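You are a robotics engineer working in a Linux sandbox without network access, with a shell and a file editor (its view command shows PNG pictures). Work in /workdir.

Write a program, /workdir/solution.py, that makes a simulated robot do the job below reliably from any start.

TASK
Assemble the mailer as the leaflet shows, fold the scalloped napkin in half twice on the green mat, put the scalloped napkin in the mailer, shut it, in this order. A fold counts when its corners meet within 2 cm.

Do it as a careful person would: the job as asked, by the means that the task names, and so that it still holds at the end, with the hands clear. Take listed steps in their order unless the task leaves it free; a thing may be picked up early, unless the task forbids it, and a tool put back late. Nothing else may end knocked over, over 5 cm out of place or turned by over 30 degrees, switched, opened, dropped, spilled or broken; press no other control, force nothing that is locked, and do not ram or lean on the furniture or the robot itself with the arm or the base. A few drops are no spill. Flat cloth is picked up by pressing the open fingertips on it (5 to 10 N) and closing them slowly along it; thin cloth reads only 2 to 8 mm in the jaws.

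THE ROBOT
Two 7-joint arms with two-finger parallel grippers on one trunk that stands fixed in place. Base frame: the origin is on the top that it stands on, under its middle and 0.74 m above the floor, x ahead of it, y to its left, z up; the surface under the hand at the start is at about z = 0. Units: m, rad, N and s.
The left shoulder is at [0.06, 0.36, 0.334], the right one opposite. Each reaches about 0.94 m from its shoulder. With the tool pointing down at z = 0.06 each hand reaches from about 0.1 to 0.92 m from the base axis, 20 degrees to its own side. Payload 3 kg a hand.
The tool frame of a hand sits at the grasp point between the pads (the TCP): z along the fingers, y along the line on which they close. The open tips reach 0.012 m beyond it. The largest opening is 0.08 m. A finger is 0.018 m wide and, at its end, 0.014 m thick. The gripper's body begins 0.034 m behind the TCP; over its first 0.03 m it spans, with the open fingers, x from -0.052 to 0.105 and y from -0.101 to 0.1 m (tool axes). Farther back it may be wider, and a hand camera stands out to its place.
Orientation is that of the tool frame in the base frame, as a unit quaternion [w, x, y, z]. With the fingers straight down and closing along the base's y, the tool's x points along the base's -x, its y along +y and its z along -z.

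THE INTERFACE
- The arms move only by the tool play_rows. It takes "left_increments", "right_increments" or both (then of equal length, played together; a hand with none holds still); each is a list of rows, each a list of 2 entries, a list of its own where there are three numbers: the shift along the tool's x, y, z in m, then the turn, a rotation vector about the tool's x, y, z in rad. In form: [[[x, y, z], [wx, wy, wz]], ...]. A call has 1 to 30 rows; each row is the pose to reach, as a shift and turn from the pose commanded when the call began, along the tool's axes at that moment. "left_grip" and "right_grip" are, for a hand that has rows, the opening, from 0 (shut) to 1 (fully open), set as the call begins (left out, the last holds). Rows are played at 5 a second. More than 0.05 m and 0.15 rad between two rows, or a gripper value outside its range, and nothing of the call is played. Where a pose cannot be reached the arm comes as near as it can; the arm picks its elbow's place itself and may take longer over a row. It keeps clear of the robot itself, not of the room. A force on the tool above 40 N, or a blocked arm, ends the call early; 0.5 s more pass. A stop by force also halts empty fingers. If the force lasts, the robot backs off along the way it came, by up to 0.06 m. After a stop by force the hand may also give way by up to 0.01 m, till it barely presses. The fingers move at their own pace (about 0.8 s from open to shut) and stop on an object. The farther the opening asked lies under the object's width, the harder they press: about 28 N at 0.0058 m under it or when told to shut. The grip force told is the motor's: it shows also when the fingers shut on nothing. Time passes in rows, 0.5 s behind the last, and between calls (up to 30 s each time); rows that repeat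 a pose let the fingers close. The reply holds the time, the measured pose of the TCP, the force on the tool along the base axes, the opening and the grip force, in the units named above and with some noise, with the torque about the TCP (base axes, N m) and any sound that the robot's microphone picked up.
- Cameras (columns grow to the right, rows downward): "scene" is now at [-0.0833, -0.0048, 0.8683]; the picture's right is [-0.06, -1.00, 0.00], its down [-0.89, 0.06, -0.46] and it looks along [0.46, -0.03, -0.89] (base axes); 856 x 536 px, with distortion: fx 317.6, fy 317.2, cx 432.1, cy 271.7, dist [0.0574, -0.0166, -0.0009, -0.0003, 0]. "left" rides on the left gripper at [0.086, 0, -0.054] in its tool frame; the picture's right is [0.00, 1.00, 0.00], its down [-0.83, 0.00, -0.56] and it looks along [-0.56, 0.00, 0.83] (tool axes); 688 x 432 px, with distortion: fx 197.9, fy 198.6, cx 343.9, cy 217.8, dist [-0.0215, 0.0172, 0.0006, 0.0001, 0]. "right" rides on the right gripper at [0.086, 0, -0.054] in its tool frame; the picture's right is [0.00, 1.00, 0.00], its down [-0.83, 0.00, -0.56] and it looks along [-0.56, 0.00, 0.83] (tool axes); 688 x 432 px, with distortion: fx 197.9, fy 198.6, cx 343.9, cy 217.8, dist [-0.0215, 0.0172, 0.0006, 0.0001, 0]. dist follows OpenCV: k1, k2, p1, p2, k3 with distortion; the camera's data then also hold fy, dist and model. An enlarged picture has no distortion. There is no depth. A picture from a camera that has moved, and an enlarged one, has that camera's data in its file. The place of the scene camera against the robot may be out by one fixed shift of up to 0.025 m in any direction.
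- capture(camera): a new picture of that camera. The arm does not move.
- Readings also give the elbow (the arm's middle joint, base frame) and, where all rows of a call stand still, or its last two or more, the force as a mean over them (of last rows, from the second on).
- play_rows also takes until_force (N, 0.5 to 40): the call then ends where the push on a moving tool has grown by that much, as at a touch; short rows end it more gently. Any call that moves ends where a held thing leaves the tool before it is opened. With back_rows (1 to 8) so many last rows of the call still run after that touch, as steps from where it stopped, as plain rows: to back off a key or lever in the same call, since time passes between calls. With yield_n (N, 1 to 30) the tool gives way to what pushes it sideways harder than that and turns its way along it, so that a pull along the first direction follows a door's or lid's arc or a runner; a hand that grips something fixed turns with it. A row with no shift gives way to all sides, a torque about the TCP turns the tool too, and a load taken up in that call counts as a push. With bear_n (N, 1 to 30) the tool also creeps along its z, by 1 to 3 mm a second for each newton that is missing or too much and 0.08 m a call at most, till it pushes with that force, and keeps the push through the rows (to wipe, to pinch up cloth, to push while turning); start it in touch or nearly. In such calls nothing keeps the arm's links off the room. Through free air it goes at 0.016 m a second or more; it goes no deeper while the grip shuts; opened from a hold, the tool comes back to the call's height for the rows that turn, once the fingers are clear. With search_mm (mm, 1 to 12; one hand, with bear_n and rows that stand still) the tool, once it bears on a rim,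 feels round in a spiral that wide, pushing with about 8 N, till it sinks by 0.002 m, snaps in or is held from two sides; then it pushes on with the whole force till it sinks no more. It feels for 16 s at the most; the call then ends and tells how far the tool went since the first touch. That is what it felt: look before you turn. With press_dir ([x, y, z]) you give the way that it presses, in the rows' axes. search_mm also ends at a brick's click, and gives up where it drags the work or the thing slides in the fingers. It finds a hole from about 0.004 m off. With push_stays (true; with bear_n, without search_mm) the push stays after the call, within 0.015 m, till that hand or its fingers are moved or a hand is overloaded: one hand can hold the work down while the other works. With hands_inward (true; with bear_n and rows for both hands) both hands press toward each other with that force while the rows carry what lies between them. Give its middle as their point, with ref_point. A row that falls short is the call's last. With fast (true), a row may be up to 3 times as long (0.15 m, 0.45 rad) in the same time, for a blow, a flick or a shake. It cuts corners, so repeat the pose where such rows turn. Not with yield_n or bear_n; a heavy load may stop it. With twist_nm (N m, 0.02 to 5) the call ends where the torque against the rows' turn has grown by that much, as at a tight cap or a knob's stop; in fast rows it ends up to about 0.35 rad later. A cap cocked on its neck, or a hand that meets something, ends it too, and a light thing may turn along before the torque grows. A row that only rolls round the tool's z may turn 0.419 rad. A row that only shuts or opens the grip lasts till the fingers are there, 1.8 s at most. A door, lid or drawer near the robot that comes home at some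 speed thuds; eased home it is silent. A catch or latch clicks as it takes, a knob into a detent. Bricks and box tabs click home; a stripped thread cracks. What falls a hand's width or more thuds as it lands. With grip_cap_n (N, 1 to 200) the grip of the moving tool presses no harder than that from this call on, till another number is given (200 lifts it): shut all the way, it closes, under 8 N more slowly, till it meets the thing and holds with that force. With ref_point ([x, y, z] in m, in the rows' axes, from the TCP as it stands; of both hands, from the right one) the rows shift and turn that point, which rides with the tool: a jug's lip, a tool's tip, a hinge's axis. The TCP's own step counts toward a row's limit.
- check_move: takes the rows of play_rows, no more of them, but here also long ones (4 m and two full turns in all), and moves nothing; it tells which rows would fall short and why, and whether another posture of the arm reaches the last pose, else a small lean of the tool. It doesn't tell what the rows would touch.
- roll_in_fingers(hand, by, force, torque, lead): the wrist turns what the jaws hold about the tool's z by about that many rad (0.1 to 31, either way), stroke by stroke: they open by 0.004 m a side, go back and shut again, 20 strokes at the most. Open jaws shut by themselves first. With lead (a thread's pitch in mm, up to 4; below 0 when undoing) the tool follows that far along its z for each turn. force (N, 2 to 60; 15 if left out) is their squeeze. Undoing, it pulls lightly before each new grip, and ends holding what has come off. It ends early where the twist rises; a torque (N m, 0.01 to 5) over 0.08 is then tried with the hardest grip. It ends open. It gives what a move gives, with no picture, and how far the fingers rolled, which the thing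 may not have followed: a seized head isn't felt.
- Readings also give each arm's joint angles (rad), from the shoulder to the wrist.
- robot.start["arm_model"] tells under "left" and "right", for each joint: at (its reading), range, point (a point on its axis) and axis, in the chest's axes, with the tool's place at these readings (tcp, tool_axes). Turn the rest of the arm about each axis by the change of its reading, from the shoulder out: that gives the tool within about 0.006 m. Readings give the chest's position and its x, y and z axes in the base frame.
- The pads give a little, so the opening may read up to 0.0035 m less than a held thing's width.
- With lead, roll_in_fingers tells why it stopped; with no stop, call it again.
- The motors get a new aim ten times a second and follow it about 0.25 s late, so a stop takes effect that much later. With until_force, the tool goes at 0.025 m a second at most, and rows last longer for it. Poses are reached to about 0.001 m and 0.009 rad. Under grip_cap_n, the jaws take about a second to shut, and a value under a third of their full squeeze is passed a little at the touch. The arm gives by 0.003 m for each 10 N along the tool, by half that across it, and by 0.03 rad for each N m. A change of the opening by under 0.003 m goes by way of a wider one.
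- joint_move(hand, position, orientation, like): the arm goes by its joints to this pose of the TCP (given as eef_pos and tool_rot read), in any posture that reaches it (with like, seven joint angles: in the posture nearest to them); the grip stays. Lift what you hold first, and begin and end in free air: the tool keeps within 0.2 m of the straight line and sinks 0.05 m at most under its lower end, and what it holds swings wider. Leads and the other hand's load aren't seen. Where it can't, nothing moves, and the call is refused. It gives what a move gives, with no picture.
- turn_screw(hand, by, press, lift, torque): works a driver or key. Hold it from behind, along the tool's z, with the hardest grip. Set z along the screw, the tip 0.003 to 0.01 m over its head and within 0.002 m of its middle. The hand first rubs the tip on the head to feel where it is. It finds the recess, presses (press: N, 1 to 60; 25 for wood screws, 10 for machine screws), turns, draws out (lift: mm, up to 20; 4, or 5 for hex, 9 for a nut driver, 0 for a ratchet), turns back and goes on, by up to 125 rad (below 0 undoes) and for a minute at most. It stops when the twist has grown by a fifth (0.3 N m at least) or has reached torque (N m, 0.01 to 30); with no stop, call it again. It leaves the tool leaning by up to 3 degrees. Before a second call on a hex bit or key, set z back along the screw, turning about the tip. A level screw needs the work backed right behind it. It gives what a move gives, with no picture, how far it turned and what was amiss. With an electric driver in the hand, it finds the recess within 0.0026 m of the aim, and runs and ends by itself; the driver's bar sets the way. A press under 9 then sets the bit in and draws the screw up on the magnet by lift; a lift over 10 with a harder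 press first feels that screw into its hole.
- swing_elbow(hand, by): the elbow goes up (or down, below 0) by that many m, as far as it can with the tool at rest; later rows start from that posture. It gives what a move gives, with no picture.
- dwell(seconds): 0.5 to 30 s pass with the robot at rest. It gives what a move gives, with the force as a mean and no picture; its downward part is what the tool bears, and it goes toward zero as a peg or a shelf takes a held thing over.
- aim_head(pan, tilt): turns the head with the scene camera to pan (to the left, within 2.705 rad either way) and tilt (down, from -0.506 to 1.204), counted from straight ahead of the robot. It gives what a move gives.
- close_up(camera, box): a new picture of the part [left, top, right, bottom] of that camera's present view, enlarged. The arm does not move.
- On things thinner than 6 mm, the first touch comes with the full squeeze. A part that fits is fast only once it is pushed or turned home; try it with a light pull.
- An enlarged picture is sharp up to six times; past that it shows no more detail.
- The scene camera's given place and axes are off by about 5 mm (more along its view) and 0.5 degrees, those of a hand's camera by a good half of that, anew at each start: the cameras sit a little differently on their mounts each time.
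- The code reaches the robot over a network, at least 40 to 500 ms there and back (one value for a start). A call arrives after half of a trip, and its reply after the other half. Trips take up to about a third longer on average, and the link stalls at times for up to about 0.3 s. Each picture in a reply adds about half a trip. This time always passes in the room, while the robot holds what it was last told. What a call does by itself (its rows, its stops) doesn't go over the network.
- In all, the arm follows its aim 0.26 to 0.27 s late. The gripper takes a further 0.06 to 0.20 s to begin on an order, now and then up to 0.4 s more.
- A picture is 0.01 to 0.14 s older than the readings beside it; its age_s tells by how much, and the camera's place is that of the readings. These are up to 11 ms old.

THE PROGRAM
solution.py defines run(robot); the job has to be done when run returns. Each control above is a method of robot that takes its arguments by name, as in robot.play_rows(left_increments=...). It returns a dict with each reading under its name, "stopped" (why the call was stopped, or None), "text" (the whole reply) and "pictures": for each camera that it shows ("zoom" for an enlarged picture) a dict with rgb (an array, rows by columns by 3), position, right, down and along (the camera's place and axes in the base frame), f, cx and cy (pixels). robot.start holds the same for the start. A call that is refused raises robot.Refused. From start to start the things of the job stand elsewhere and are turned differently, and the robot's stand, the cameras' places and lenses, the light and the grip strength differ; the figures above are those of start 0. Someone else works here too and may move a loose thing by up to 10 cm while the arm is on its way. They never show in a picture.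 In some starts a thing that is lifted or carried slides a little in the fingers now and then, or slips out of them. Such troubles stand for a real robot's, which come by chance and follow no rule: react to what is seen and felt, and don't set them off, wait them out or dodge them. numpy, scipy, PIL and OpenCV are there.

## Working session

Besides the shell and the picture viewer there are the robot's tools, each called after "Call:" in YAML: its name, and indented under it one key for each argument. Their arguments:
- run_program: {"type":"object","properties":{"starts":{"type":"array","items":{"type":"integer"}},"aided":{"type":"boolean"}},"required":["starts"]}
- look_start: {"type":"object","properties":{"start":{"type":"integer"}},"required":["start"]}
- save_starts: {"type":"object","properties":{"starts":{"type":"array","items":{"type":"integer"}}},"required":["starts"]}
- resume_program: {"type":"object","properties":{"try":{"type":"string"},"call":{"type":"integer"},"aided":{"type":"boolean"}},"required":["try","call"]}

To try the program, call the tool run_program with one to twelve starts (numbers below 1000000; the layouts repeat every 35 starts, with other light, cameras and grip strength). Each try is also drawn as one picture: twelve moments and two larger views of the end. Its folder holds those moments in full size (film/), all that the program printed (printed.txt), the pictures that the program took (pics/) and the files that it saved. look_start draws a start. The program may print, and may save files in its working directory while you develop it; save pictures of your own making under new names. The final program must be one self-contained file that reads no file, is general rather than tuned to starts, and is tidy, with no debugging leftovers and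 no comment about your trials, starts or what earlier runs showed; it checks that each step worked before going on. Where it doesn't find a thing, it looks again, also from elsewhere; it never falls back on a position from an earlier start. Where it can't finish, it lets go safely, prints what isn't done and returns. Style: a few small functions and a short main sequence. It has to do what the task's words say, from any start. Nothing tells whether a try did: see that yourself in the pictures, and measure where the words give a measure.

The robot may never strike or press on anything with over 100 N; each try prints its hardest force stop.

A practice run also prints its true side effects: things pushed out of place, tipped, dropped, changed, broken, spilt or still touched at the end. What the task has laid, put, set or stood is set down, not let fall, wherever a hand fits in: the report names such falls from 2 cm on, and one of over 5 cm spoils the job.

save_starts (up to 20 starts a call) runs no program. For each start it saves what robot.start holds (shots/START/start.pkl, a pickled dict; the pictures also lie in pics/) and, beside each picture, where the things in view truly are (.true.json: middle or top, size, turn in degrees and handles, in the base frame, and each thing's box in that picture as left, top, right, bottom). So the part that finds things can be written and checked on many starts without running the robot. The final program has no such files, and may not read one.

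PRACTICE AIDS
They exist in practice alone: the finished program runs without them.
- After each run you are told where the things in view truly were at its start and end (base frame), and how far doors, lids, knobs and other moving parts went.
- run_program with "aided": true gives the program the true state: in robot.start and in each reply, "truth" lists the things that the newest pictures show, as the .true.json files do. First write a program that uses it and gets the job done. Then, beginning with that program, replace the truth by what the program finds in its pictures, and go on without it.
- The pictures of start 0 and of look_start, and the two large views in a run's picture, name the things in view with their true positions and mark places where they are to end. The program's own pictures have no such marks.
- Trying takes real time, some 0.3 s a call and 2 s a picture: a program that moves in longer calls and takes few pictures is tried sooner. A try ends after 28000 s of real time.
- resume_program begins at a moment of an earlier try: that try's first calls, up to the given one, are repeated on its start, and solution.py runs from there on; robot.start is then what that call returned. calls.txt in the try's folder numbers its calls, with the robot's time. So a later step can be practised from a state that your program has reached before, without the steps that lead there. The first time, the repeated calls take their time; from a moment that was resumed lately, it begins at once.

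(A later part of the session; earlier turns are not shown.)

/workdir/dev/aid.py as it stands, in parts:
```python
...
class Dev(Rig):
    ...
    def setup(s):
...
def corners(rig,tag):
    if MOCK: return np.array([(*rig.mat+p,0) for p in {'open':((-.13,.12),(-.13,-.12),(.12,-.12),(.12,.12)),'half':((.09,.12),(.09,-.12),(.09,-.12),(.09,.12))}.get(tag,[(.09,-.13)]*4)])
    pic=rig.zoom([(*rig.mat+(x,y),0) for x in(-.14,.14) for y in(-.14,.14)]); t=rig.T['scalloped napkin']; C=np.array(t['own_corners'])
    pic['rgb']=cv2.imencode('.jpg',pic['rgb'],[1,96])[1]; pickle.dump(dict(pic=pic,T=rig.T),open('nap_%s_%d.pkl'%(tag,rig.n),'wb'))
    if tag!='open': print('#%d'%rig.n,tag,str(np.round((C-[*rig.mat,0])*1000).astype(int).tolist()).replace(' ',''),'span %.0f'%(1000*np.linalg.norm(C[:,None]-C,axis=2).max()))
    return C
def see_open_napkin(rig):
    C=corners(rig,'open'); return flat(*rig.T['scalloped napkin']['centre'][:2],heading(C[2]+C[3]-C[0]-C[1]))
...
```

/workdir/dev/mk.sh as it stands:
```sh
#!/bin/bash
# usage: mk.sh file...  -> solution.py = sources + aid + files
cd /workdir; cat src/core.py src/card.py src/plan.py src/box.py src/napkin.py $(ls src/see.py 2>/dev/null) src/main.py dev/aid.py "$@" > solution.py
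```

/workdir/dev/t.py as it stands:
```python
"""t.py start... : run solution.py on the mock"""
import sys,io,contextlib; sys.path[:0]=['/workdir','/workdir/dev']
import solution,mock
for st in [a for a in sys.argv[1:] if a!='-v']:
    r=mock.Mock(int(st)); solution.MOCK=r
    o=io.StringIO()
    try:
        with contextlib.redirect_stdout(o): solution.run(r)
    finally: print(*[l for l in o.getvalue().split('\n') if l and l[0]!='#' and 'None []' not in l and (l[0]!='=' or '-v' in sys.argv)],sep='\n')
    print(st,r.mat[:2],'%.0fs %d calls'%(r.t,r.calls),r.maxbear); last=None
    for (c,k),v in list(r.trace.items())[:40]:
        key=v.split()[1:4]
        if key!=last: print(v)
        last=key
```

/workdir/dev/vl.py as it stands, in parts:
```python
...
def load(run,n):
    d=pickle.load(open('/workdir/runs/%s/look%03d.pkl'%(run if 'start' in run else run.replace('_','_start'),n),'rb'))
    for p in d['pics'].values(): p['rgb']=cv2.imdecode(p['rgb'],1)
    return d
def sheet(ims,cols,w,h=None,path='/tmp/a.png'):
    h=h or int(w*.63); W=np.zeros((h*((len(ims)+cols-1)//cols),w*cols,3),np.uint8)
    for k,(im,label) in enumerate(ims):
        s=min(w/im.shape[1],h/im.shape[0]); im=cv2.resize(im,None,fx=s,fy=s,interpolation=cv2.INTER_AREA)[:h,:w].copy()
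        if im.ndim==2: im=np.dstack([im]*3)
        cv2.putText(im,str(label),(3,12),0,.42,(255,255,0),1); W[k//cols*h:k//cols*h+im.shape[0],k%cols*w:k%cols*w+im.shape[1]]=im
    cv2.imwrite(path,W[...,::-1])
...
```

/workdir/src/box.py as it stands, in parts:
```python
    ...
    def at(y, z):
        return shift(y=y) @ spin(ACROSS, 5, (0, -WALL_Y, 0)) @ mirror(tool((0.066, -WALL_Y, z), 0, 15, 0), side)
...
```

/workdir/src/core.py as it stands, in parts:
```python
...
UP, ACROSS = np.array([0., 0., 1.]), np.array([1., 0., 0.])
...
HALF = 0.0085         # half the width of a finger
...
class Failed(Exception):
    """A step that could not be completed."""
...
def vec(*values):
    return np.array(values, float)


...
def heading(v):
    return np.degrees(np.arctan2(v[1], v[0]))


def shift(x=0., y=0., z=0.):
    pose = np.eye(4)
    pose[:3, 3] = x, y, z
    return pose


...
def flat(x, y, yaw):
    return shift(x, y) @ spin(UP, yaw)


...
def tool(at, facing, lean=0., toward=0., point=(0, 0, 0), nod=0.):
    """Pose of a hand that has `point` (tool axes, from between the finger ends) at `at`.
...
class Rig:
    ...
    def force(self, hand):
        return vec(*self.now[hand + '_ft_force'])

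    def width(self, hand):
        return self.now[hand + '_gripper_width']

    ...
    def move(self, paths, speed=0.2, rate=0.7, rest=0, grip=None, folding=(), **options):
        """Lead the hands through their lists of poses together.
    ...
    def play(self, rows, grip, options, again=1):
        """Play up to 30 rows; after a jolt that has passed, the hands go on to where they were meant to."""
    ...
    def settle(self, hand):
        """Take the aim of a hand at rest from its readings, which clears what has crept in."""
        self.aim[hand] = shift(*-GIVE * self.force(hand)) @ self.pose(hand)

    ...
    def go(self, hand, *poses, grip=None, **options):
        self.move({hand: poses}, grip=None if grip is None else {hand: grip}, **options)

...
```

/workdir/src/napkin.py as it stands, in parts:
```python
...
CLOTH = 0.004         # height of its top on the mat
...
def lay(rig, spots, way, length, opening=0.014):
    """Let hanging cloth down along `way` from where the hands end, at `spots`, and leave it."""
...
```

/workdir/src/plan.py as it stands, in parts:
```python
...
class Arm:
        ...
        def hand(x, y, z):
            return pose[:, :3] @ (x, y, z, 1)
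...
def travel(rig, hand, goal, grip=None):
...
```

View /tmp/a.png

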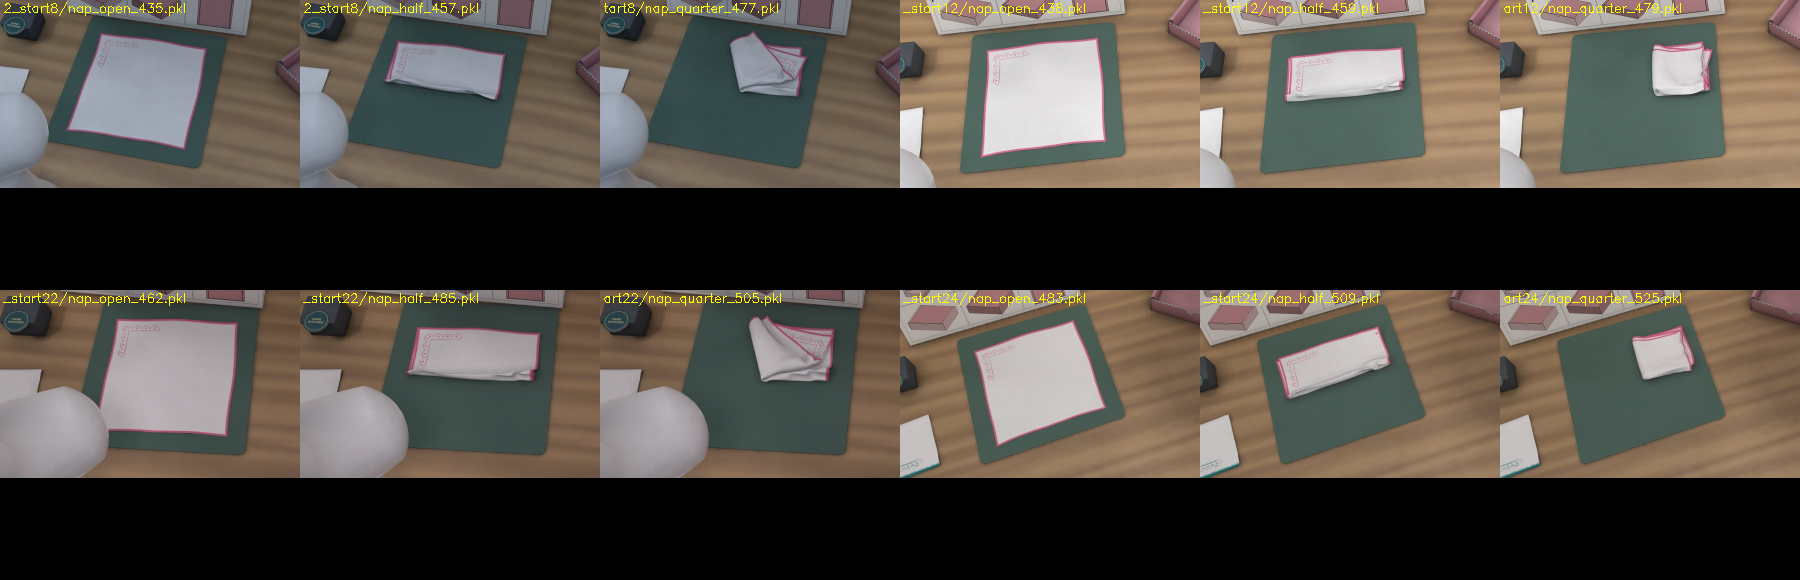

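```bash
cd /workdir; for n in 3 4 5 6 7 8; do echo "--- n$n"; grep -v "^def nap\|^    r.zoom\|^@" dev/n$n.py | sed -n '/def run/,$p' | cut -c1-200 | head -32; done | head -170
```

```text
--- n3
def run(robot):
    r=Dev(robot); r.verbose=True; r.setup()
    key=int(round(heading(r.box[:,0])%360))
    V=VAR.get(key,VAR[174]); print('variant',V)
    C=np.array(r.T['scalloped napkin']['own_corners'])
    get=lambda sx,sy:C[np.argmax((C-C.mean(0))@[sx,sy,0])]
    travel(r,'left',tool((.36,r.mat[1]+.36,.25),150))
    A=(get(-1,1)+get(-1,-1))/2+[.045,0,0]
    touch(r,'right',tool(A,180),.08,5); r.go('right',shift(-.04,0,0)@r.aim['right'],speed=.04,rest=1); let_up(r,'right')
    C=nap(r,'drag') if not globals().get('MOCK') else C+[-.04,0,0]
    A,B=(get(1,1)+get(-1,1))/2,(get(1,-1)+get(-1,-1))/2
    near,far=get(-1,-1),get(1,-1)
    fold(r,A,B,180,*V)
    nap(r,'fold1')
    A,B=far+[0,.06,0],near+[0,.06,0]
    fold(r,A,B,270,V[0]+.005,V[1]+.002,V[2]*.9,0,.03,9,.005)
    nap(r,'fold2')
VAR={174:(.035,.005,.06,20,0),133:(.035,.005,.09,0,.04),161:(.03,.003,.12,20,.03),200:(.045,.005,.04,10,.04)}
--- n4
def run(robot):
    r=Dev(robot); r.verbose=False; r.setup(); M=globals().get('MOCK')
    key=int(round(heading(r.box[:,0])%360))
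    nod,n1,off,w1,style,w2,pick,w3=V=VAR.get(key,VAR[174]); print('variant',V)
    C=np.array(r.T['scalloped napkin']['own_corners'])
    get=lambda sx,sy:C[np.argmax((C-C.mean(0))@[sx,sy,0])]
    mid=C.mean(0); mid[2]=.004; far=(get(1,1)+get(1,-1))/2-mid; far[2]=0; far/=np.linalg.norm(far); left=np.cross(UP,far); a=heading(far)
    drape(r,{'left':tool(mid+off*left,a+90,nod=nod,point=(.0085*np.sign(nod),0,0)),'right':tool(mid-off*left,a-90,nod=nod,point=(.0085*np.sign(nod),0,0))},far,w1,n1,look=True)
    C=nap(r,'fold1')
    if M: C=np.array([mid+.11*far+s*.122*left for s in(1,1,-1,-1)])
    s=(C-mid)@left; Lc,Rc=C[s>0].mean(0)-.06*far,C[s<0].mean(0)-.06*far
    if style=='flip': flip(r,Lc,Rc,180+a,w2,.007,.06)
    else:
        m=(Lc+Rc)/2; m[2]=.005; drape(r,{'right':tool(m,180+a)},-left,w2,9,look=True)
    C=nap(r,'fold2')
    if M: C=np.array([Rc+.06*far]*4)
    m=C.mean(0)-.06*far+.06*left; m[2]=.008
    m+=pick*left
    pinch(r,{'right':tool(m,180+a)},w3,10); print('width',r.width('right'))
    r.go('right',shift(z=.15)@r.aim['right'],speed=.1,rest=2); r.snap('left'); nap(r,'up',False)
    d=np.sign(pick)*left; L=.06+abs(pick)-w3/2
    r.go('right',*[tool(m+.04*left-d*L*(1-sin(u))+UP*((L-.003)*cos(u)+.003),180+a) for u in range(0,91,15)],speed=.06,rest=1)
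    r.set_grip('right',max(w3,.03),rest=3); let_up(r,'right')
    nap(r,'laid')
VAR={174:0,133:(15,4,.085,.025,'ridge',.03,0,.05),114:(0,5,.105,.03,'ridge',.04,0,.08),161:(10,5,.09,.03,'ridge',.05,.04,.04),200:(15,5,.085,.02,'ridge',.025,.05,.04),
     273:(0,4,.10,.025,'flip',.04,0,.035)}
--- n5
def run(robot):
    r=Dev(robot); r.verbose=None; r.setup(); r.show=lambda *a:None
    key=int(round(heading(r.box[:,0])%360)); h='right'
    travel(r,'left',tool((.4,r.mat[1]+.33,.3),150))
    if key==133:
        for w in (.03,.05,.08): probe(r,h,(-.004,-.09),270,w,'line')
        for w in (.03,.05): probe(r,h,(.04,-.05),270,w,'off')
        probe(r,h,(0,-.143),270,.03,'mat',.003)
        for w in (.03,.05): probe(r,h,(.04,-.05),180,w,'off')
    elif key==273:
        for w in (.08,.06,.04,.02,.012): probe(r,h,(-.004,-.09),270,w,'line')
        for y in (-.1,-.11,-.12): probe(r,h,(-.004,y),270,.03,'line')
    else:
        for w in (.08,.06,.04,.02): probe(r,h,(.09,0),180,w,'line')
        for x in (.10,.11,.116): probe(r,h,(x,0),180,.03,'line')
        probe(r,h,(0,0),180,.03,'centre')
    let_up(r,h)
--- n6
def run(robot):
    r=Dev(robot); r.verbose=None; r.setup(); r.show=lambda *a:None; M=globals().get('MOCK')
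    key=int(round(heading(r.box[:,0])%360))
    nod,off,w1,quick,w2,c2,lean,iron,w3,c3=V=VAR.get(key); print('variant',V)
    C=np.array(r.T['scalloped napkin']['own_corners'])
    get=lambda sx,sy:C[np.argmax((C-C.mean(0))@[sx,sy,0])]
    mid=C.mean(0); mid[2]=.004; far=(get(1,1)+get(1,-1))/2-mid; far[2]=0; far/=np.linalg.norm(far); left=np.cross(UP,far); a=heading(far)
    spots={'left':tool(mid+off*left,a+90,nod=nod,point=(.0085*np.sign(nod),0,0)),'right':tool(mid-off*left,a-90,nod=nod,point=(.0085*np.sign(nod),0,0))}
    pinch(r,spots,w1,4,quick); L=.105
    r.move({h:[shift(*(a*far+z*UP))@p for a,z in[(0,.03),(.3*L,.8*L),(L+.01,L+.03)]] for h,p in spots.items()},speed=.1,rest=4)
    lay(r,spots,far,L)
    C=nap(r,'fold1')
    if M: C=np.array([mid+.11*far+s*.122*left for s in(1,1,-1,-1)])
    s=(C-mid)@left; Lc,Rc=C[s>0].mean(0)-.055*far,C[s<0].mean(0)-.055*far
    flip(r,Lc,Rc,180+a,w2,c2,lean,iron)
    C=nap(r,'fold2')
    if M: C=np.array([Rc+.06*far]*4)
    m=C[C[:,2].argmin()]-.055*far+(.117-c3)*left; m[2]=.004
    P={'right':tool(m,180+a)}
    pinch(r,P,w3,8)
    r.go('right',shift(*(.15*UP-.1*left))@r.aim['right'],speed=.1,rest=2); r.snap('left'); nap(r,'up',False)
    lay(r,{'right':shift(z=.003)@P['right']},-left,.095)
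    nap(r,'laid')
VAR={133:(25,.085,.025,None,.03,.005,0,.007,.05,.005),114:(0,.105,.04,.0015,.03,.003,25,.007,.06,.005),161:(15,.085,.03,.0005,.04,.005,25,.006,.04,.005),
     200:(15,.085,.04,.0015,.03,.0,15,.008,.06,.0),273:(20,.085,.03,.0005,.035,.005,0,.006,.07,.005)}
--- n7
def run(robot):
    r=Dev(robot); r.verbose=None; r.setup(); r.show=lambda *a:None; M=globals().get('MOCK')
    key=min(VAR,key=lambda k:abs(k-heading(r.box[:,0])%360))
    w2,c2,tilt,lean=V=VAR[key]; print('variant',V)
    C=np.array(r.T['scalloped napkin']['own_corners'])
    get=lambda sx,sy:C[np.argmax((C-C.mean(0))@[sx,sy,0])]
    mid=C.mean(0); mid[2]=.004; far=(get(1,1)+get(1,-1))/2-mid; far[2]=0; far/=np.linalg.norm(far); left=np.cross(UP,far); a=heading(far)
    spots={'left':tool(mid+.085*left,a+90,nod=15,point=(.0085,0,0)),'right':tool(mid-.085*left,a-90,nod=15,point=(.0085,0,0))}
    pinch(r,spots,.035); L=.105
    r.move({h:[shift(*(a*far+z*UP))@p for a,z in[(0,.03),(.3*L,.8*L),(L+.01,L+.03)]] for h,p in spots.items()},speed=.1,rest=4)
    lay(r,spots,far,L)
    C=nap(r,'fold1')
    if M: C=np.array([mid+.11*far+s*.122*left for s in(1,1,-1,-1)])
    s=(C-mid)@left; Lc,Rc=C[s>0].mean(0)-.055*far,C[s<0].mean(0)-.055*far
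    B,d=flip(r,Lc,Rc,180+a,w2/1000,c2/1000,tilt,lean)
    C=nap(r,'fold2')
    if M: C=np.array([Rc+.06*far]*4)
    m=C[C[:,2].argmin()]-.055*far+(.117-.005)*left; m[2]=.004
    P={'right':tool(m,180+a)}
    pinch(r,P,.05,.002)
    r.go('right',shift(*(.15*UP-.1*left))@r.aim['right'],speed=.1,rest=2)
    lay(r,{'right':shift(z=.003)@P['right']},-left,.095)
    nap(r,'laid')
VAR={133:(30,2,3,20),114:(30,2,6,20),70:(24,4,4,0),82:(20,8,0,0),204:(36,2,3,30),181:(30,5,3,30),120:(50,7,0,30),174:(40,7,2,0),250:(20,8,3,20),273:(30,8,0,30),161:(24,7,0,20),200:(16,10,0,20)}
--- n8
def run(robot):
    r=Dev(robot); r.verbose=None; r.setup(); r.show=lambda *a:None; M=globals().get('MOCK')
    key=min(VAR,key=lambda k:abs(k-heading(r.box[:,0])%360))
    mode,w1,w2,c2,rel,w3=V=VAR[key]; print('variant',V)
    C=np.array(r.T['scalloped napkin']['own_corners'])
    get=lambda sx,sy:C[np.argmax((C-C.mean(0))@[sx,sy,0])]
    mid=C.mean(0); mid[2]=.004; far=(get(1,1)+get(1,-1))/2-mid; far[2]=0; far/=np.linalg.norm(far); left=np.cross(UP,far); a=heading(far)
    spots={'left':tool(mid+.085*left,a+90,nod=15,point=(.0085,0,0)),'right':tool(mid-.085*left,a-90,nod=15,point=(.0085,0,0))}
    pinch(r,spots,w1/1000,mode); L=.105
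    r.move({h:[shift(*(a*far+z*UP))@p for a,z in[(0,.03),(.3*L,.8*L),(L+.01,L+.03)]] for h,p in spots.items()},speed=.1,rest=4)
    lay(r,spots,far,L)
    C=nap(r,'fold1')
    if M: C=np.array([mid+.11*far+s*.122*left for s in(1,-1,-1,1)])
    n=0
    for b,t,s in((0,3,1),(1,2,-1)):
        if np.linalg.norm((C[b]-C[t])[:2])>.008: nudge(r,C[t]-.03*far-s*.045*left,C[b]-C[t],180+a,.004,.04); n=1
    if n: C=nap(r,'tidy1')
    Lc=C[[0,3]].mean(0)-.055*far; Lc+=left*((C[[0,3]]-C[[0,3]].mean(0))@left).min()*.5; Rc=C[[1,2]].mean(0)-.055*far
    flip(r,Lc,Rc,180+a,w2/1000,c2/1000,mode,rel)
    C=nap(r,'fold2')
    if M: C=np.array([Rc+.06*far]*4)
    if np.linalg.norm(C[0]-C[3])>.04: return
    by=C[[1,2]].mean(0)-C[[0,3]].mean(0)
    if np.linalg.norm(by[:2])>.007:
        nudge(r,C[[0,3]].mean(0)-.045*far+.03*left,by,90+a,.0055,.04); C=nap(r,'tidy2')
        if M: C=np.array([Rc+.06*far]*4)
    m=C[[1,2]].mean(0)-.055*far+(.115-.005)*left; m[2]=.004
    P={'right':tool(m,180+a)}
    pinch(r,P,w3/1000,mode,.001)
    r.go('right',shift(*(.15*UP-.1*left))@r.aim['right'],speed=.1,rest=2)
    lay(r,{'right':shift(z=.003)@P['right']},-left,.095)
    nap(r,'laid')
```

```bash
cd /workdir; for r in runs/05[2-9]_*; do echo "${r#runs/}: $(grep 'variant\|fold\|laid' $r/printed.txt | sed -e 's/variant//' -e 's/^.*\(fold[12]\|laid\)/\1/' | cut -c1-90 | tr '\n' ' ' | tr -d ' ' )"; done | cut -c1-250
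```

```text
052_start0: (0.035,0.005,0.09,0,0.04)#2133sfold:2R[-1,-2,8]w2#2236sfold:4#2440sfold:5#2542sfold:6R[0,-1,0]w30#2644sfold:7fold1[[-85,-24,6],[-167,-106,3],[80,-102,4],[-19,-3,13]]0.480.028#3962sfold:2R[-2,-1,9]w2#4065sfold:4#4268sfold:5#4370sfold:6R[0,
052_start12: (0.035,0.005,0.06,20,0)#2036sfold:2R[0,-2,6]w2#2139sfold:4#2342sfold:5#2444sfold:6R[-1,4,4]w29#2546sfold:7fold1[[-91,-37,5],[-165,-107,3],[81,-103,4],[2,-10,10]]0.480.028#3766sfold:2R[-4,-1,8]w2#3869sfold:4#4073sfold:5#4175sfold:6R[0,0,0
052_start21: (0.03,0.003,0.12,20,0.03)#2032sfold:2R[0,0,8]w3#2135sfold:4#2339sfold:5#2441sfold:6R[0,2,2]w29#2543sfold:7fold1[[-27,-3,13],[-164,-104,4],[82,-100,4],[-47,-23,7]]0.450.031#3760sfold:2R[-3,0,8]w2#3864sfold:4L[2,0,0]w80#4067sfold:5#4169sfo
052_start25: (0.045,0.005,0.04,10,0.04)#2035sfold:2R[0,0,8]w2#2138sfold:4#2342sfold:5#2444sfold:6R[0,0,0]w30#2546sfold:7fold1[[-122,-31,8],[-166,-103,3],[80,-98,4],[17,-9,9]]0.490.026#3563sfold:2R[-2,0,7]w2#3666sfold:4#3869sfold:5#3971sfold:6R[0,-1,0
053_start0: (0.1,0.03,'ridge',0.04,0,0.08)
053_start12: (0.085,0.035,'flip',0.04,0,0.05)
053_start21: (0.07,0.04,'ridge',0.06,0.045,0.04)
053_start22: (0.085,0.035,'ridge',0.03,0.055,0.04)
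053_start25: (0.085,0.025,'flip',0.03,-0.045,0.04)
053_start4: (0.085,0.045,'flip',0.05,-0.055,0.05)
054_start0: (0,7,0.1,0.035,'flip',0.04,0,0.05)
054_start1: (0,5,0.105,0.03,'ridge',0.04,0,0.08)
054_start20: (0,5,0.1,0.035,'ridge',0.03,0.055,0.04)
054_start21: (6,5,0.095,0.04,'ridge',0.06,0.045,0.04)
054_start25: (15,3,0.085,0.025,'flip',0.03,-0.045,0.04)fold1[[91,124,4],[94,-120,4],[94,-120,5],[86,125,5]]0.490.021fold2[[95,-110,21],[93,-109,4],[94,-108,5],[90,-119,16]]0.250.022laid[[93,-84,20],[50,-110,4],[82,-82,4],[87,-85,12]]0.260.024
055_start0: (15,4,0.085,0.025,'ridge',0.03,0,0.05)
055_start1: (0,5,0.105,0.03,'ridge',0.04,0,0.08)
055_start20: (0,4,0.1,0.025,'flip',0.04,0,0.035)
055_start21: (10,5,0.09,0.03,'ridge',0.05,0.04,0.04)
055_start25: (15,5,0.085,0.02,'ridge',0.025,0.05,0.04)fold1[[85,129,4],[92,-116,4],[93,-118,5],[88,127,4]]0.490.021fold2[[60,-26,4],[57,-122,4],[125,-82,4],[92,-98,5]]0.320.042laid[[59,-20,4],[47,-114,4],[116,-79,4],[80,-90,4]]0.320.038
056_start0: 
056_start20: 
056_start21: 
057_start0: (25,0.085,0.025,None,0.03,0.005,0,0.007,0.05,0.005)fold1[[-20,-80,4],[102,-126,4],[105,-134,4],[117,63,4]]0.380.045fold2[[-18,-47,4],[105,-94,4],[106,-104,4],[115,95,4]]0.380.043laid[[-18,-47,4],[105,-94,4],[106,-104,4],[115,95,4]]0.380.0
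057_start1: (0,0.105,0.04,0.0015,0.03,0.003,25,0.007,0.06,0.005)fold1[[81,130,4],[93,-114,4],[97,-113,5],[79,131,4]]0.50.02fold2[[138,16,4],[94,-102,4],[97,-100,4],[89,-104,6]]0.330.03laid[[138,16,4],[94,-102,4],[97,-100,4],[89,-104,6]]0.330.03
057_start20: (20,0.085,0.03,0.0005,0.035,0.005,0,0.006,0.07,0.005)fold1[[93,124,4],[94,-120,4],[92,-121,5],[89,124,5]]0.490.02fold2[[92,-148,17],[95,-121,4],[95,-122,5],[89,-154,8]]0.280.021laid[[108,-103,20],[92,-88,3],[93,-90,4],[98,-115,10]]0.280.
057_start21: (15,0.085,0.03,0.0005,0.04,0.005,25,0.006,0.04,0.005)fold1[[76,134,4],[94,-109,4],[95,-107,5],[65,136,4]]0.50.025fold2[[139,12,5],[95,-114,4],[103,-103,4],[80,-129,24]]0.340.028laid[[136,5,9],[94,-85,4],[104,-78,4],[73,-109,22]]0.290.031
057_start25: (15,0.085,0.04,0.0015,0.03,0.0,15,0.008,0.06,0.0)fold1[[91,125,4],[91,-119,4],[93,-119,5],[88,125,5]]0.480.021fold2[[152,-32,5],[93,-111,4],[96,-110,5],[88,-140,4]]0.340.029laid[[146,15,5],[94,-74,4],[97,-73,5],[93,-101,4]]0.310.034
058_start0: (30,2,3,20)fold1[[67,129,4],[78,-116,4],[86,-130,4],[99,114,4]]0.540.023span260fold2[[96,13,5],[77,-110,4],[93,-115,4],[47,-66,5]]0.310.026span128laid[[104,26,4],[78,-90,4],[99,-88,5],[45,-52,5]]0.290.032span119
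058_start1: (30,2,6,20)fold1[[91,127,4],[97,-117,4],[101,-116,5],[87,129,5]]0.50.02span246fold2[[90,130,4],[97,-115,4],[102,-112,5],[85,132,5]]0.490.021span247
058_start12: (40,7,2,0)fold1[[77,127,4],[82,-118,4],[102,-112,4],[85,132,4]]0.530.02span250fold2[[121,31,5],[80,-109,4],[104,-98,4],[88,-101,22]]0.340.028span146laid[[126,15,4],[-15,-98,7],[97,-86,4],[79,-83,16]]0.320.031span181
058_start14: (20,8,3,20)fold1[[86,128,4],[93,-117,4],[93,-118,5],[85,126,5]]0.490.021span246fold2[[130,32,5],[93,-115,4],[96,-112,5],[80,-109,6]]0.330.034span152laid[[131,5,4],[32,-77,4],[99,-104,4],[83,-85,5]]0.30.036span129
058_start2: (24,4,4,0)fold1[[82,125,4],[80,-120,4],[83,-131,5],[102,113,4]]0.530.02span256fold2[[108,-21,10],[80,-118,4],[91,-121,4],[69,-149,4]]0.310.038span134laid[[122,-26,4],[80,-96,4],[93,-96,4],[73,-116,4]]0.30.028span102
058_start20: (30,8,0,30)fold1[[90,126,4],[97,-118,4],[98,-120,5],[89,124,5]]0.50.023span246fold2[[96,-113,20],[97,-107,4],[99,-106,5],[95,-119,16]]0.260.025span17laid[[95,-82,19],[88,-86,4],[89,-93,6],[79,-99,16]]0.260.027span24
058_start21: (24,7,0,20)fold1[[77,128,4],[86,-116,4],[107,-118,4],[98,127,4]]0.540.021span248fold2[[134,-289,72],[55,-140,5],[121,-257,1],[61,-242,171]]0.240.203span19laid[[113,-239,1],[49,-139,13],[128,-227,1],[110,-93,4]]0.320.029span146
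058_start25: (16,10,0,20)fold1[[69,131,4],[81,-113,4],[84,-116,5],[77,128,4]]0.490.028span247fold2[[114,36,4],[80,-110,4],[99,-103,4],[49,-57,5]]0.30.04span150laid[[114,36,4],[80,-110,4],[99,-103,4],[49,-57,5]]0.30.04span150
058_start3: (20,8,0,0)fold1[[80,131,4],[93,-113,4],[92,-129,4],[110,114,4]]0.540.019span260fold2[[103,21,4],[93,-113,4],[96,-125,5],[63,-58,5]]0.330.026span146laid[[103,21,4],[93,-113,4],[96,-125,5],[63,-58,5]]0.330.026span146
058_start4: (36,2,3,30)fold1[[79,127,4],[84,-118,4],[106,-118,4],[98,127,4]]0.540.021span246fold2[[79,130,4],[84,-115,4],[110,-109,4],[96,135,4]]0.540.02span250
058_start5: (30,5,3,30)fold1[[82,127,4],[82,-118,4],[72,-133,4],[101,110,4]]0.530.018span260fold2[[63,-126,21],[83,-112,4],[74,-126,4],[85,-124,6]]0.270.021span30laid[[75,-94,14],[79,-83,4],[73,-111,4],[84,-100,4]]0.270.028span29
058_start9: (50,7,0,30)fold1[[71,131,4],[84,-114,4],[106,-110,4],[84,134,4]]0.530.023span248fold2[[115,37,5],[81,-98,4],[115,-84,4],[92,-102,18]]0.330.035span141laid[[119,57,4],[69,-90,4],[110,-73,4],[84,-80,16]]0.320.031span155
059_start0: ('A',30,40,8,0,40)fold1[[92,124,4],[94,-120,4],[92,-124,5],[90,120,5]]span248fold2[[93,-97,12],[95,-117,4],[96,-119,5],[90,-102,9]]span23laid[[114,-80,12],[95,-90,4],[109,-93,10],[105,-91,11]]span23
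059_start1: ('B',35,40,8,1,50)fold1[[-136,119,4],[-123,-125,4],[118,-116,4],[109,128,4]]span346fold2[[-279,111,1],[-215,-126,1],[-127,-77,4],[-147,147,4]]span281
059_start12: ('B',30,34,10,0,30)fold1[[80,130,4],[70,-114,4],[102,-121,4],[101,123,4]]span252fold2[[113,-7,4],[40,-120,4],[79,-116,4],[54,-114,7]]span135
059_start14: ('C',20,30,10,1,50)fold1[[-16,-73,4],[120,-118,4],[123,-119,4],[116,70,4]]span195fold2[[-70,-219,5],[98,-210,1],[106,-217,1],[1,-61,4]]span188
059_start2: ('C',30,40,8,2,40)fold1[[-28,-68,4],[79,-133,4],[86,-160,4],[129,80,4]]span244fold2[[-16,-252,4],[103,-236,1],[139,-243,1],[-45,-95,4]]span236
059_start20: ('A',40,50,12,0,50)fold1[[-30,-66,4],[103,-130,4],[110,-135,4],[115,72,4]]span207fold2[[-31,-183,1],[59,-124,4],[105,-164,4],[-29,-70,4]]span164
059_start21: ('B',45,50,12,1,40)fold1[[65,136,4],[98,-106,4],[100,-104,5],[58,136,5]]span245fold2[[124,36,5],[95,-105,4],[98,-102,5],[89,-85,13]]span144
059_start25: ('C',40,50,12,2,30)fold1[[84,123,4],[81,-120,4],[80,-122,5],[80,123,5]]span245fold2[[78,-137,15],[81,-122,4],[85,-120,5],[74,-143,7]]span26laid[[86,-100,14],[78,-87,4],[81,-92,5],[74,-111,11]]span25
059_start3: ('A',30,40,12,1,30)fold1[[77,132,4],[83,-113,4],[104,-118,4],[100,126,4]]span251fold2[[62,-101,18],[67,-102,4],[87,-103,4],[81,-103,6]]span29laid[[63,-89,19],[66,-81,4],[83,-90,5],[84,-86,6]]span25
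059_start4: ('B',35,40,12,2,50)fold1[[-16,-89,4],[95,-125,8],[114,-126,5],[129,82,4]]span224fold2[[-69,-232,1],[34,-236,4],[45,-234,5],[-52,-86,4]]span177
059_start5: ('C',30,40,12,0,40)fold1[[-23,-77,4],[109,-112,4],[114,-115,4],[117,69,4]]span202fold2[[-60,-227,1],[91,-162,3],[108,-168,1],[-54,-67,4]]span191
059_start9: ('A',20,30,10,2,40)fold1[[-26,-75,4],[98,-136,4],[97,-148,4],[138,67,4]]span219fold2[[-93,-258,1],[66,-246,1],[73,-257,2],[-32,-70,4]]span214
```

```bash
cd /workdir; ls runs/057_start20/pics runs/061_start1/pics runs/061_start27/pics| grep png | tr '\n' ' '; python3 - <<'E'
import sys; sys.path.insert(0,'/workdir/dev')
from vl import *
ims=[]
for r,t in ((12,'half'),(12,'quarter'),(24,'quarter'),(8,'half'),(8,'quarter'),(24,'half')):
    f=glob.glob('/workdir/runs/062_start%d/nap_%s*.pkl'%(r,t))[0]; d=pickle.load(open(f,'rb')); im=cv2.imdecode(d['pic']['rgb'],1); p=d['pic']
    C=np.array(d['T']['scalloped napkin']['own_corners']); L=(C-p['position'])@np.c_[p['right'],p['down'],p['along']]; u=np.r_[p['cx'],p['cy']]+p['f']*L[:,:2]/L[:,2:]; print(r,t,C.tolist())
    c=u.mean(0)+(-50*(t=='quarter'),50); h=190 if t=='half' else 130
    im=cv2.getRectSubPix(im,(2*h,int(1.5*h)),tuple(map(float,c))); im=np.uint8(255*(im/im.max()).clip(0,1)**1.5); ims.append((cv2.resize(im,None,fx=3,fy=3,interpolation=cv2.INTER_CUBIC),'%d %s'%(r,t)))
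sheet(ims,3,560,420)
E
```

```text
000_left.png 000_right.png 000_scene.png 025_zoom.png 046_zoom.png 059_left.png 060_zoom.png 068_zoom.png 000_left.png 000_right.png 000_scene.png 045_zoom.png 064_zoom.png 081_zoom.png 000_left.png 000_right.png 000_scene.png 038_zoom.png 058_zoom.png 076_zoom.png 12 half [[0.464, 0.301, 0.004], [0.462, 0.057, 0.004], [0.462, 0.052, 0.005], [0.466, 0.296, 0.005]]
12 quarter [[0.46, 0.047, 0.014], [0.459, 0.039, 0.004], [0.479, 0.05, 0.004], [0.453, 0.03, 0.007]]
24 quarter [[0.45, -0.098, 0.017], [0.467, -0.095, 0.004], [0.465, -0.102, 0.008], [0.455, -0.101, 0.008]]
8 half [[0.462, 0.356, 0.004], [0.47, 0.111, 0.004], [0.473, 0.111, 0.004], [0.46, 0.355, 0.005]]
8 quarter [[0.513, 0.239, 0.005], [0.469, 0.11, 0.004], [0.49, 0.122, 0.004], [0.464, 0.105, 0.009]]
24 half [[0.457, 0.156, 0.004], [0.447, -0.085, 0.004], [0.462, -0.094, 0.014], [0.462, 0.149, 0.004]]
```

View /tmp/a.png

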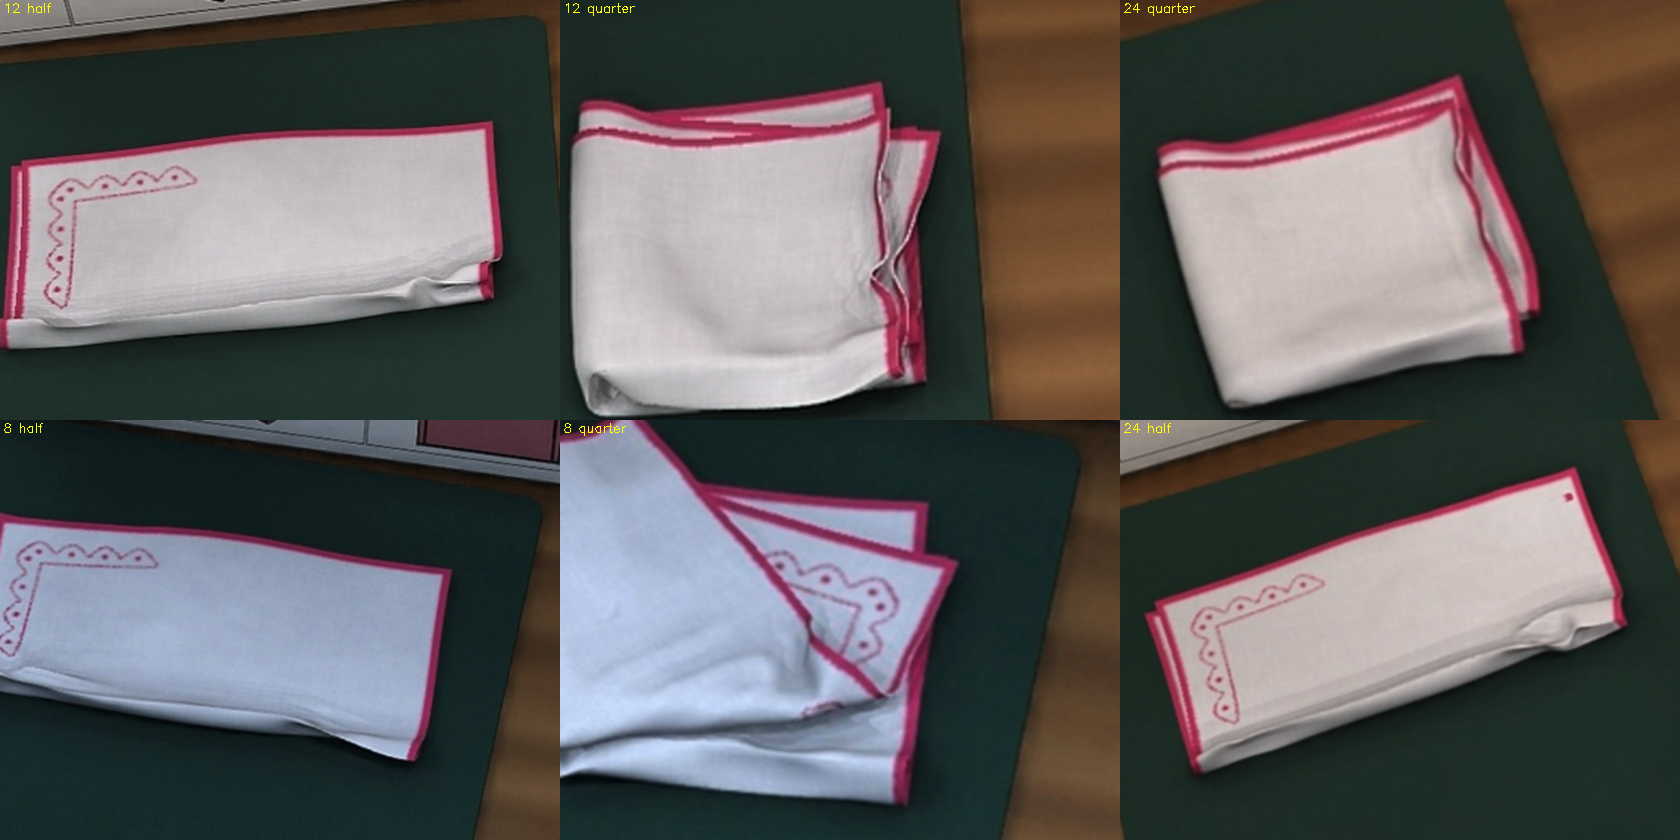

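```bash
cd /workdir; cat > dev/n11.py <<'E'
def touch(rig,hand,spot,newtons):
    rig.go(hand,shift(z=.003)@spot,speed=.05,rest=2); rig.settle(hand); free=rig.force(hand)[2]; z=.001; n=0
    for n in range(8):
        rig.go(hand,shift(z=z)@spot,speed=.01,rest=2); push=rig.force(hand)[2]-free
        if push>.8*newtons: break
        z-=np.clip((newtons-push)*.0003,.0004,.0012)
    print('%s%d z%.1f/%.1f F%.0f'%(hand[0],n+1,1000*z,1000*(rig.pose(hand)[2,3]-spot[2,3]),push),end=' ')
def pinch(rig,hand,spot,opening,mode,newtons):
    for attempt in range(3):
        t=rig.now['clock']
        try:
            rig.go(hand,shift(z=.008)@spot,grip=opening,speed=.05,grip_cap_n=200)
            touch(rig,hand,spot,newtons); still=[rig.aim[hand]]
            if mode=='P': rig.play({hand:still*14},{hand:0},{'grip_cap_n':7.5},0)
            if mode=='K': rig.play({hand:still*8},{hand:0},{'grip_cap_n':14},0)
            if mode=='S':
                for w in np.linspace(opening,.001,6)[1:]: rig.play({hand:still*2},{hand:w},{},0)
            if mode=='B': rig.play({hand:still*4},{hand:.001},{'bear_n':newtons},0)
            print('%s>F%.0f w%.1f'%(mode,rig.force(hand)[2],1000*rig.width(hand)),end=' ')
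        except Failed as e: print('STOP',str(e)[34:40],end=' ')
        rig.go(hand,shift(z=.003)@spot,shift(z=.008)@spot,speed=.03,rest=2,grip=.001,grip_cap_n=200)
        print('w%.1f'%(1000*rig.width(hand)),end=' | ')
        if .0012<rig.width(hand)<.009: return
    raise Failed('pinch')
def hang(r,spots,way,L):
    r.move({h:[shift(*(a*way+z*UP))@p for a,z in[(0,.03),(.3*L,.8*L),(L+.01,L+.03)]] for h,p in spots.items()},speed=.1,rest=4)
def away(r):
    travel(r,'right',tool((.42,r.mat[1]-.25,.16),190))
def fence(r,at,way,far):
    pose=lambda d,z:tool(vec(*at[:2],z)+d*way,heading(way)+(180 if way[0]>.5 or way[1]>.5 else 0))
    p0=shift(*-(HALF+.006)*way)@pose(0,.003)
    travel(r,'right',shift(z=.02)@p0,0); touch(r,'right',p0,1.5)
    try: r.play({'right':[shift(*t*(far+.006)*way)@r.aim['right'] for t in np.r_[np.linspace(0,1,10),1]]},{},{},0)
    except Failed as e: print('STOP',end=' ')
    r.go('right',shift(*(-.003*way+.002*UP))@r.aim['right'],shift(*(-.003*way+.03*UP))@r.aim['right'],speed=.04)
@guarded
def run(r):
    r.setup(); key=min(VAR,key=lambda k:abs(k-heading(r.box[:,0])%360))
    m1,w1,m2,w2,N2,inset=V=VAR[key]; print('variant',V)
    nap=see_open_napkin(r); far,left=nap[:3,0],nap[:3,1]; L=.105
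    spots={hand:nap@tool((0,.085*side,CLOTH),90*side,nod=15,point=(HALF,0,0)) for hand,side in(('right',-1),('left',1))}
    for h,p in spots.items(): travel(r,h,shift(z=.02)@p,w1/1000)
    for h,p in spots.items(): pinch(r,h,p,w1/1000,m1,5)
    hang(r,spots,far,L); lay(r,spots,far,L); print()
    travel(r,'left',tool((.36,r.mat[1]+.33,.25),150)); away(r)
    C=corners(r,'half')
    if np.linalg.norm(C[0]-C[3])>.04: return
    a=heading(C[0]+C[3]-C[1]-C[2])-90; F=flat(*C.mean(0)[:2],a); left=F[:3,1]
    spot={'right':F@tool((-inset/1000,0,.005),180)}; travel(r,'right',shift(z=.02)@spot['right'],w2/1000)
    pinch(r,'right',spot['right'],w2/1000,m2,N2); L=.1225-w2/2000-.003
    hang(r,spot,-left,L); lay(r,spot,-left,L); print(); away(r)
    C=corners(r,'quarter')
    if np.linalg.norm(C[:,None]-C,axis=2).max()>.06: return
    p=shift(*.003*left)@spot['right']; travel(r,'right',shift(z=.03)@p,.044)
    pinch(r,'right',p,.044,m2,N2); hang(r,{'right':p},-left,L); p=shift(-.04,.06)@p; lay(r,{'right':p},-left,L); print(); away(r)
    C=corners(r,'laid'); lo,hi=C.min(0),C.max(0)
    if hi[0]-lo[0]>.006: fence(r,(hi[0],lo[1]+.01),vec(-1,0,0),hi[0]-lo[0])
    if hi[1]-lo[1]>.006: fence(r,(lo[0]-.008,lo[1]),vec(0,1,0),hi[1]-lo[1])
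    away(r); print(); corners(r,'fenced')
VAR={133:('P',28,'P',36,6,40),114:('S',28,'S',36,6,40),70:('B',28,'B',36,6,40),82:('K',28,'K',44,6,40),204:('P',24,'S',44,9,40),181:('S',24,'B',44,9,40),
     84:('B',24,'P',44,6,25),118:('K',24,'K',30,9,25),87:('P',28,'S',52,6,40),120:('S',28,'B',52,6,25),137:('K',28,'B',28,9,40),216:('B',28,'S',28,6,50)}
E
dev/mk.sh dev/n11.py; python3 dev/t.py 0 22 2>&1 | cut -c1-200 | tail -20
```

```text
variant ('P', 28, 'P', 36, 6, 40)
     route spare left 0.001 run [0.366 0.159 0.038]
r8 z-8.6/-7.4 F0 P>F0 w2.0 w2.0 | l8 z-8.6/-7.4 F0 P>F0 w2.0 w2.0 | 
r8 z-8.6/-7.4 F0 P>F0 w2.0 w2.0 | 
r8 z-8.6/-7.4 F0 P>F0 w2.0 w2.0 | 
stops
0 [0.37 0.08] 158s 82 calls 0
variant ('B', 28, 'S', 28, 6, 50)
r8 z-8.6/-7.4 F0 B>F0 w2.0 w2.0 | l8 z-8.6/-7.4 F0 B>F0 w2.0 w2.0 | 
r8 z-8.6/-7.4 F0 S>F0 w2.0 w2.0 | 
r8 z-8.6/-7.4 F0 S>F0 w2.0 w2.0 | 
stops
22 [0.37 0.28] 160s 89 calls 4
```

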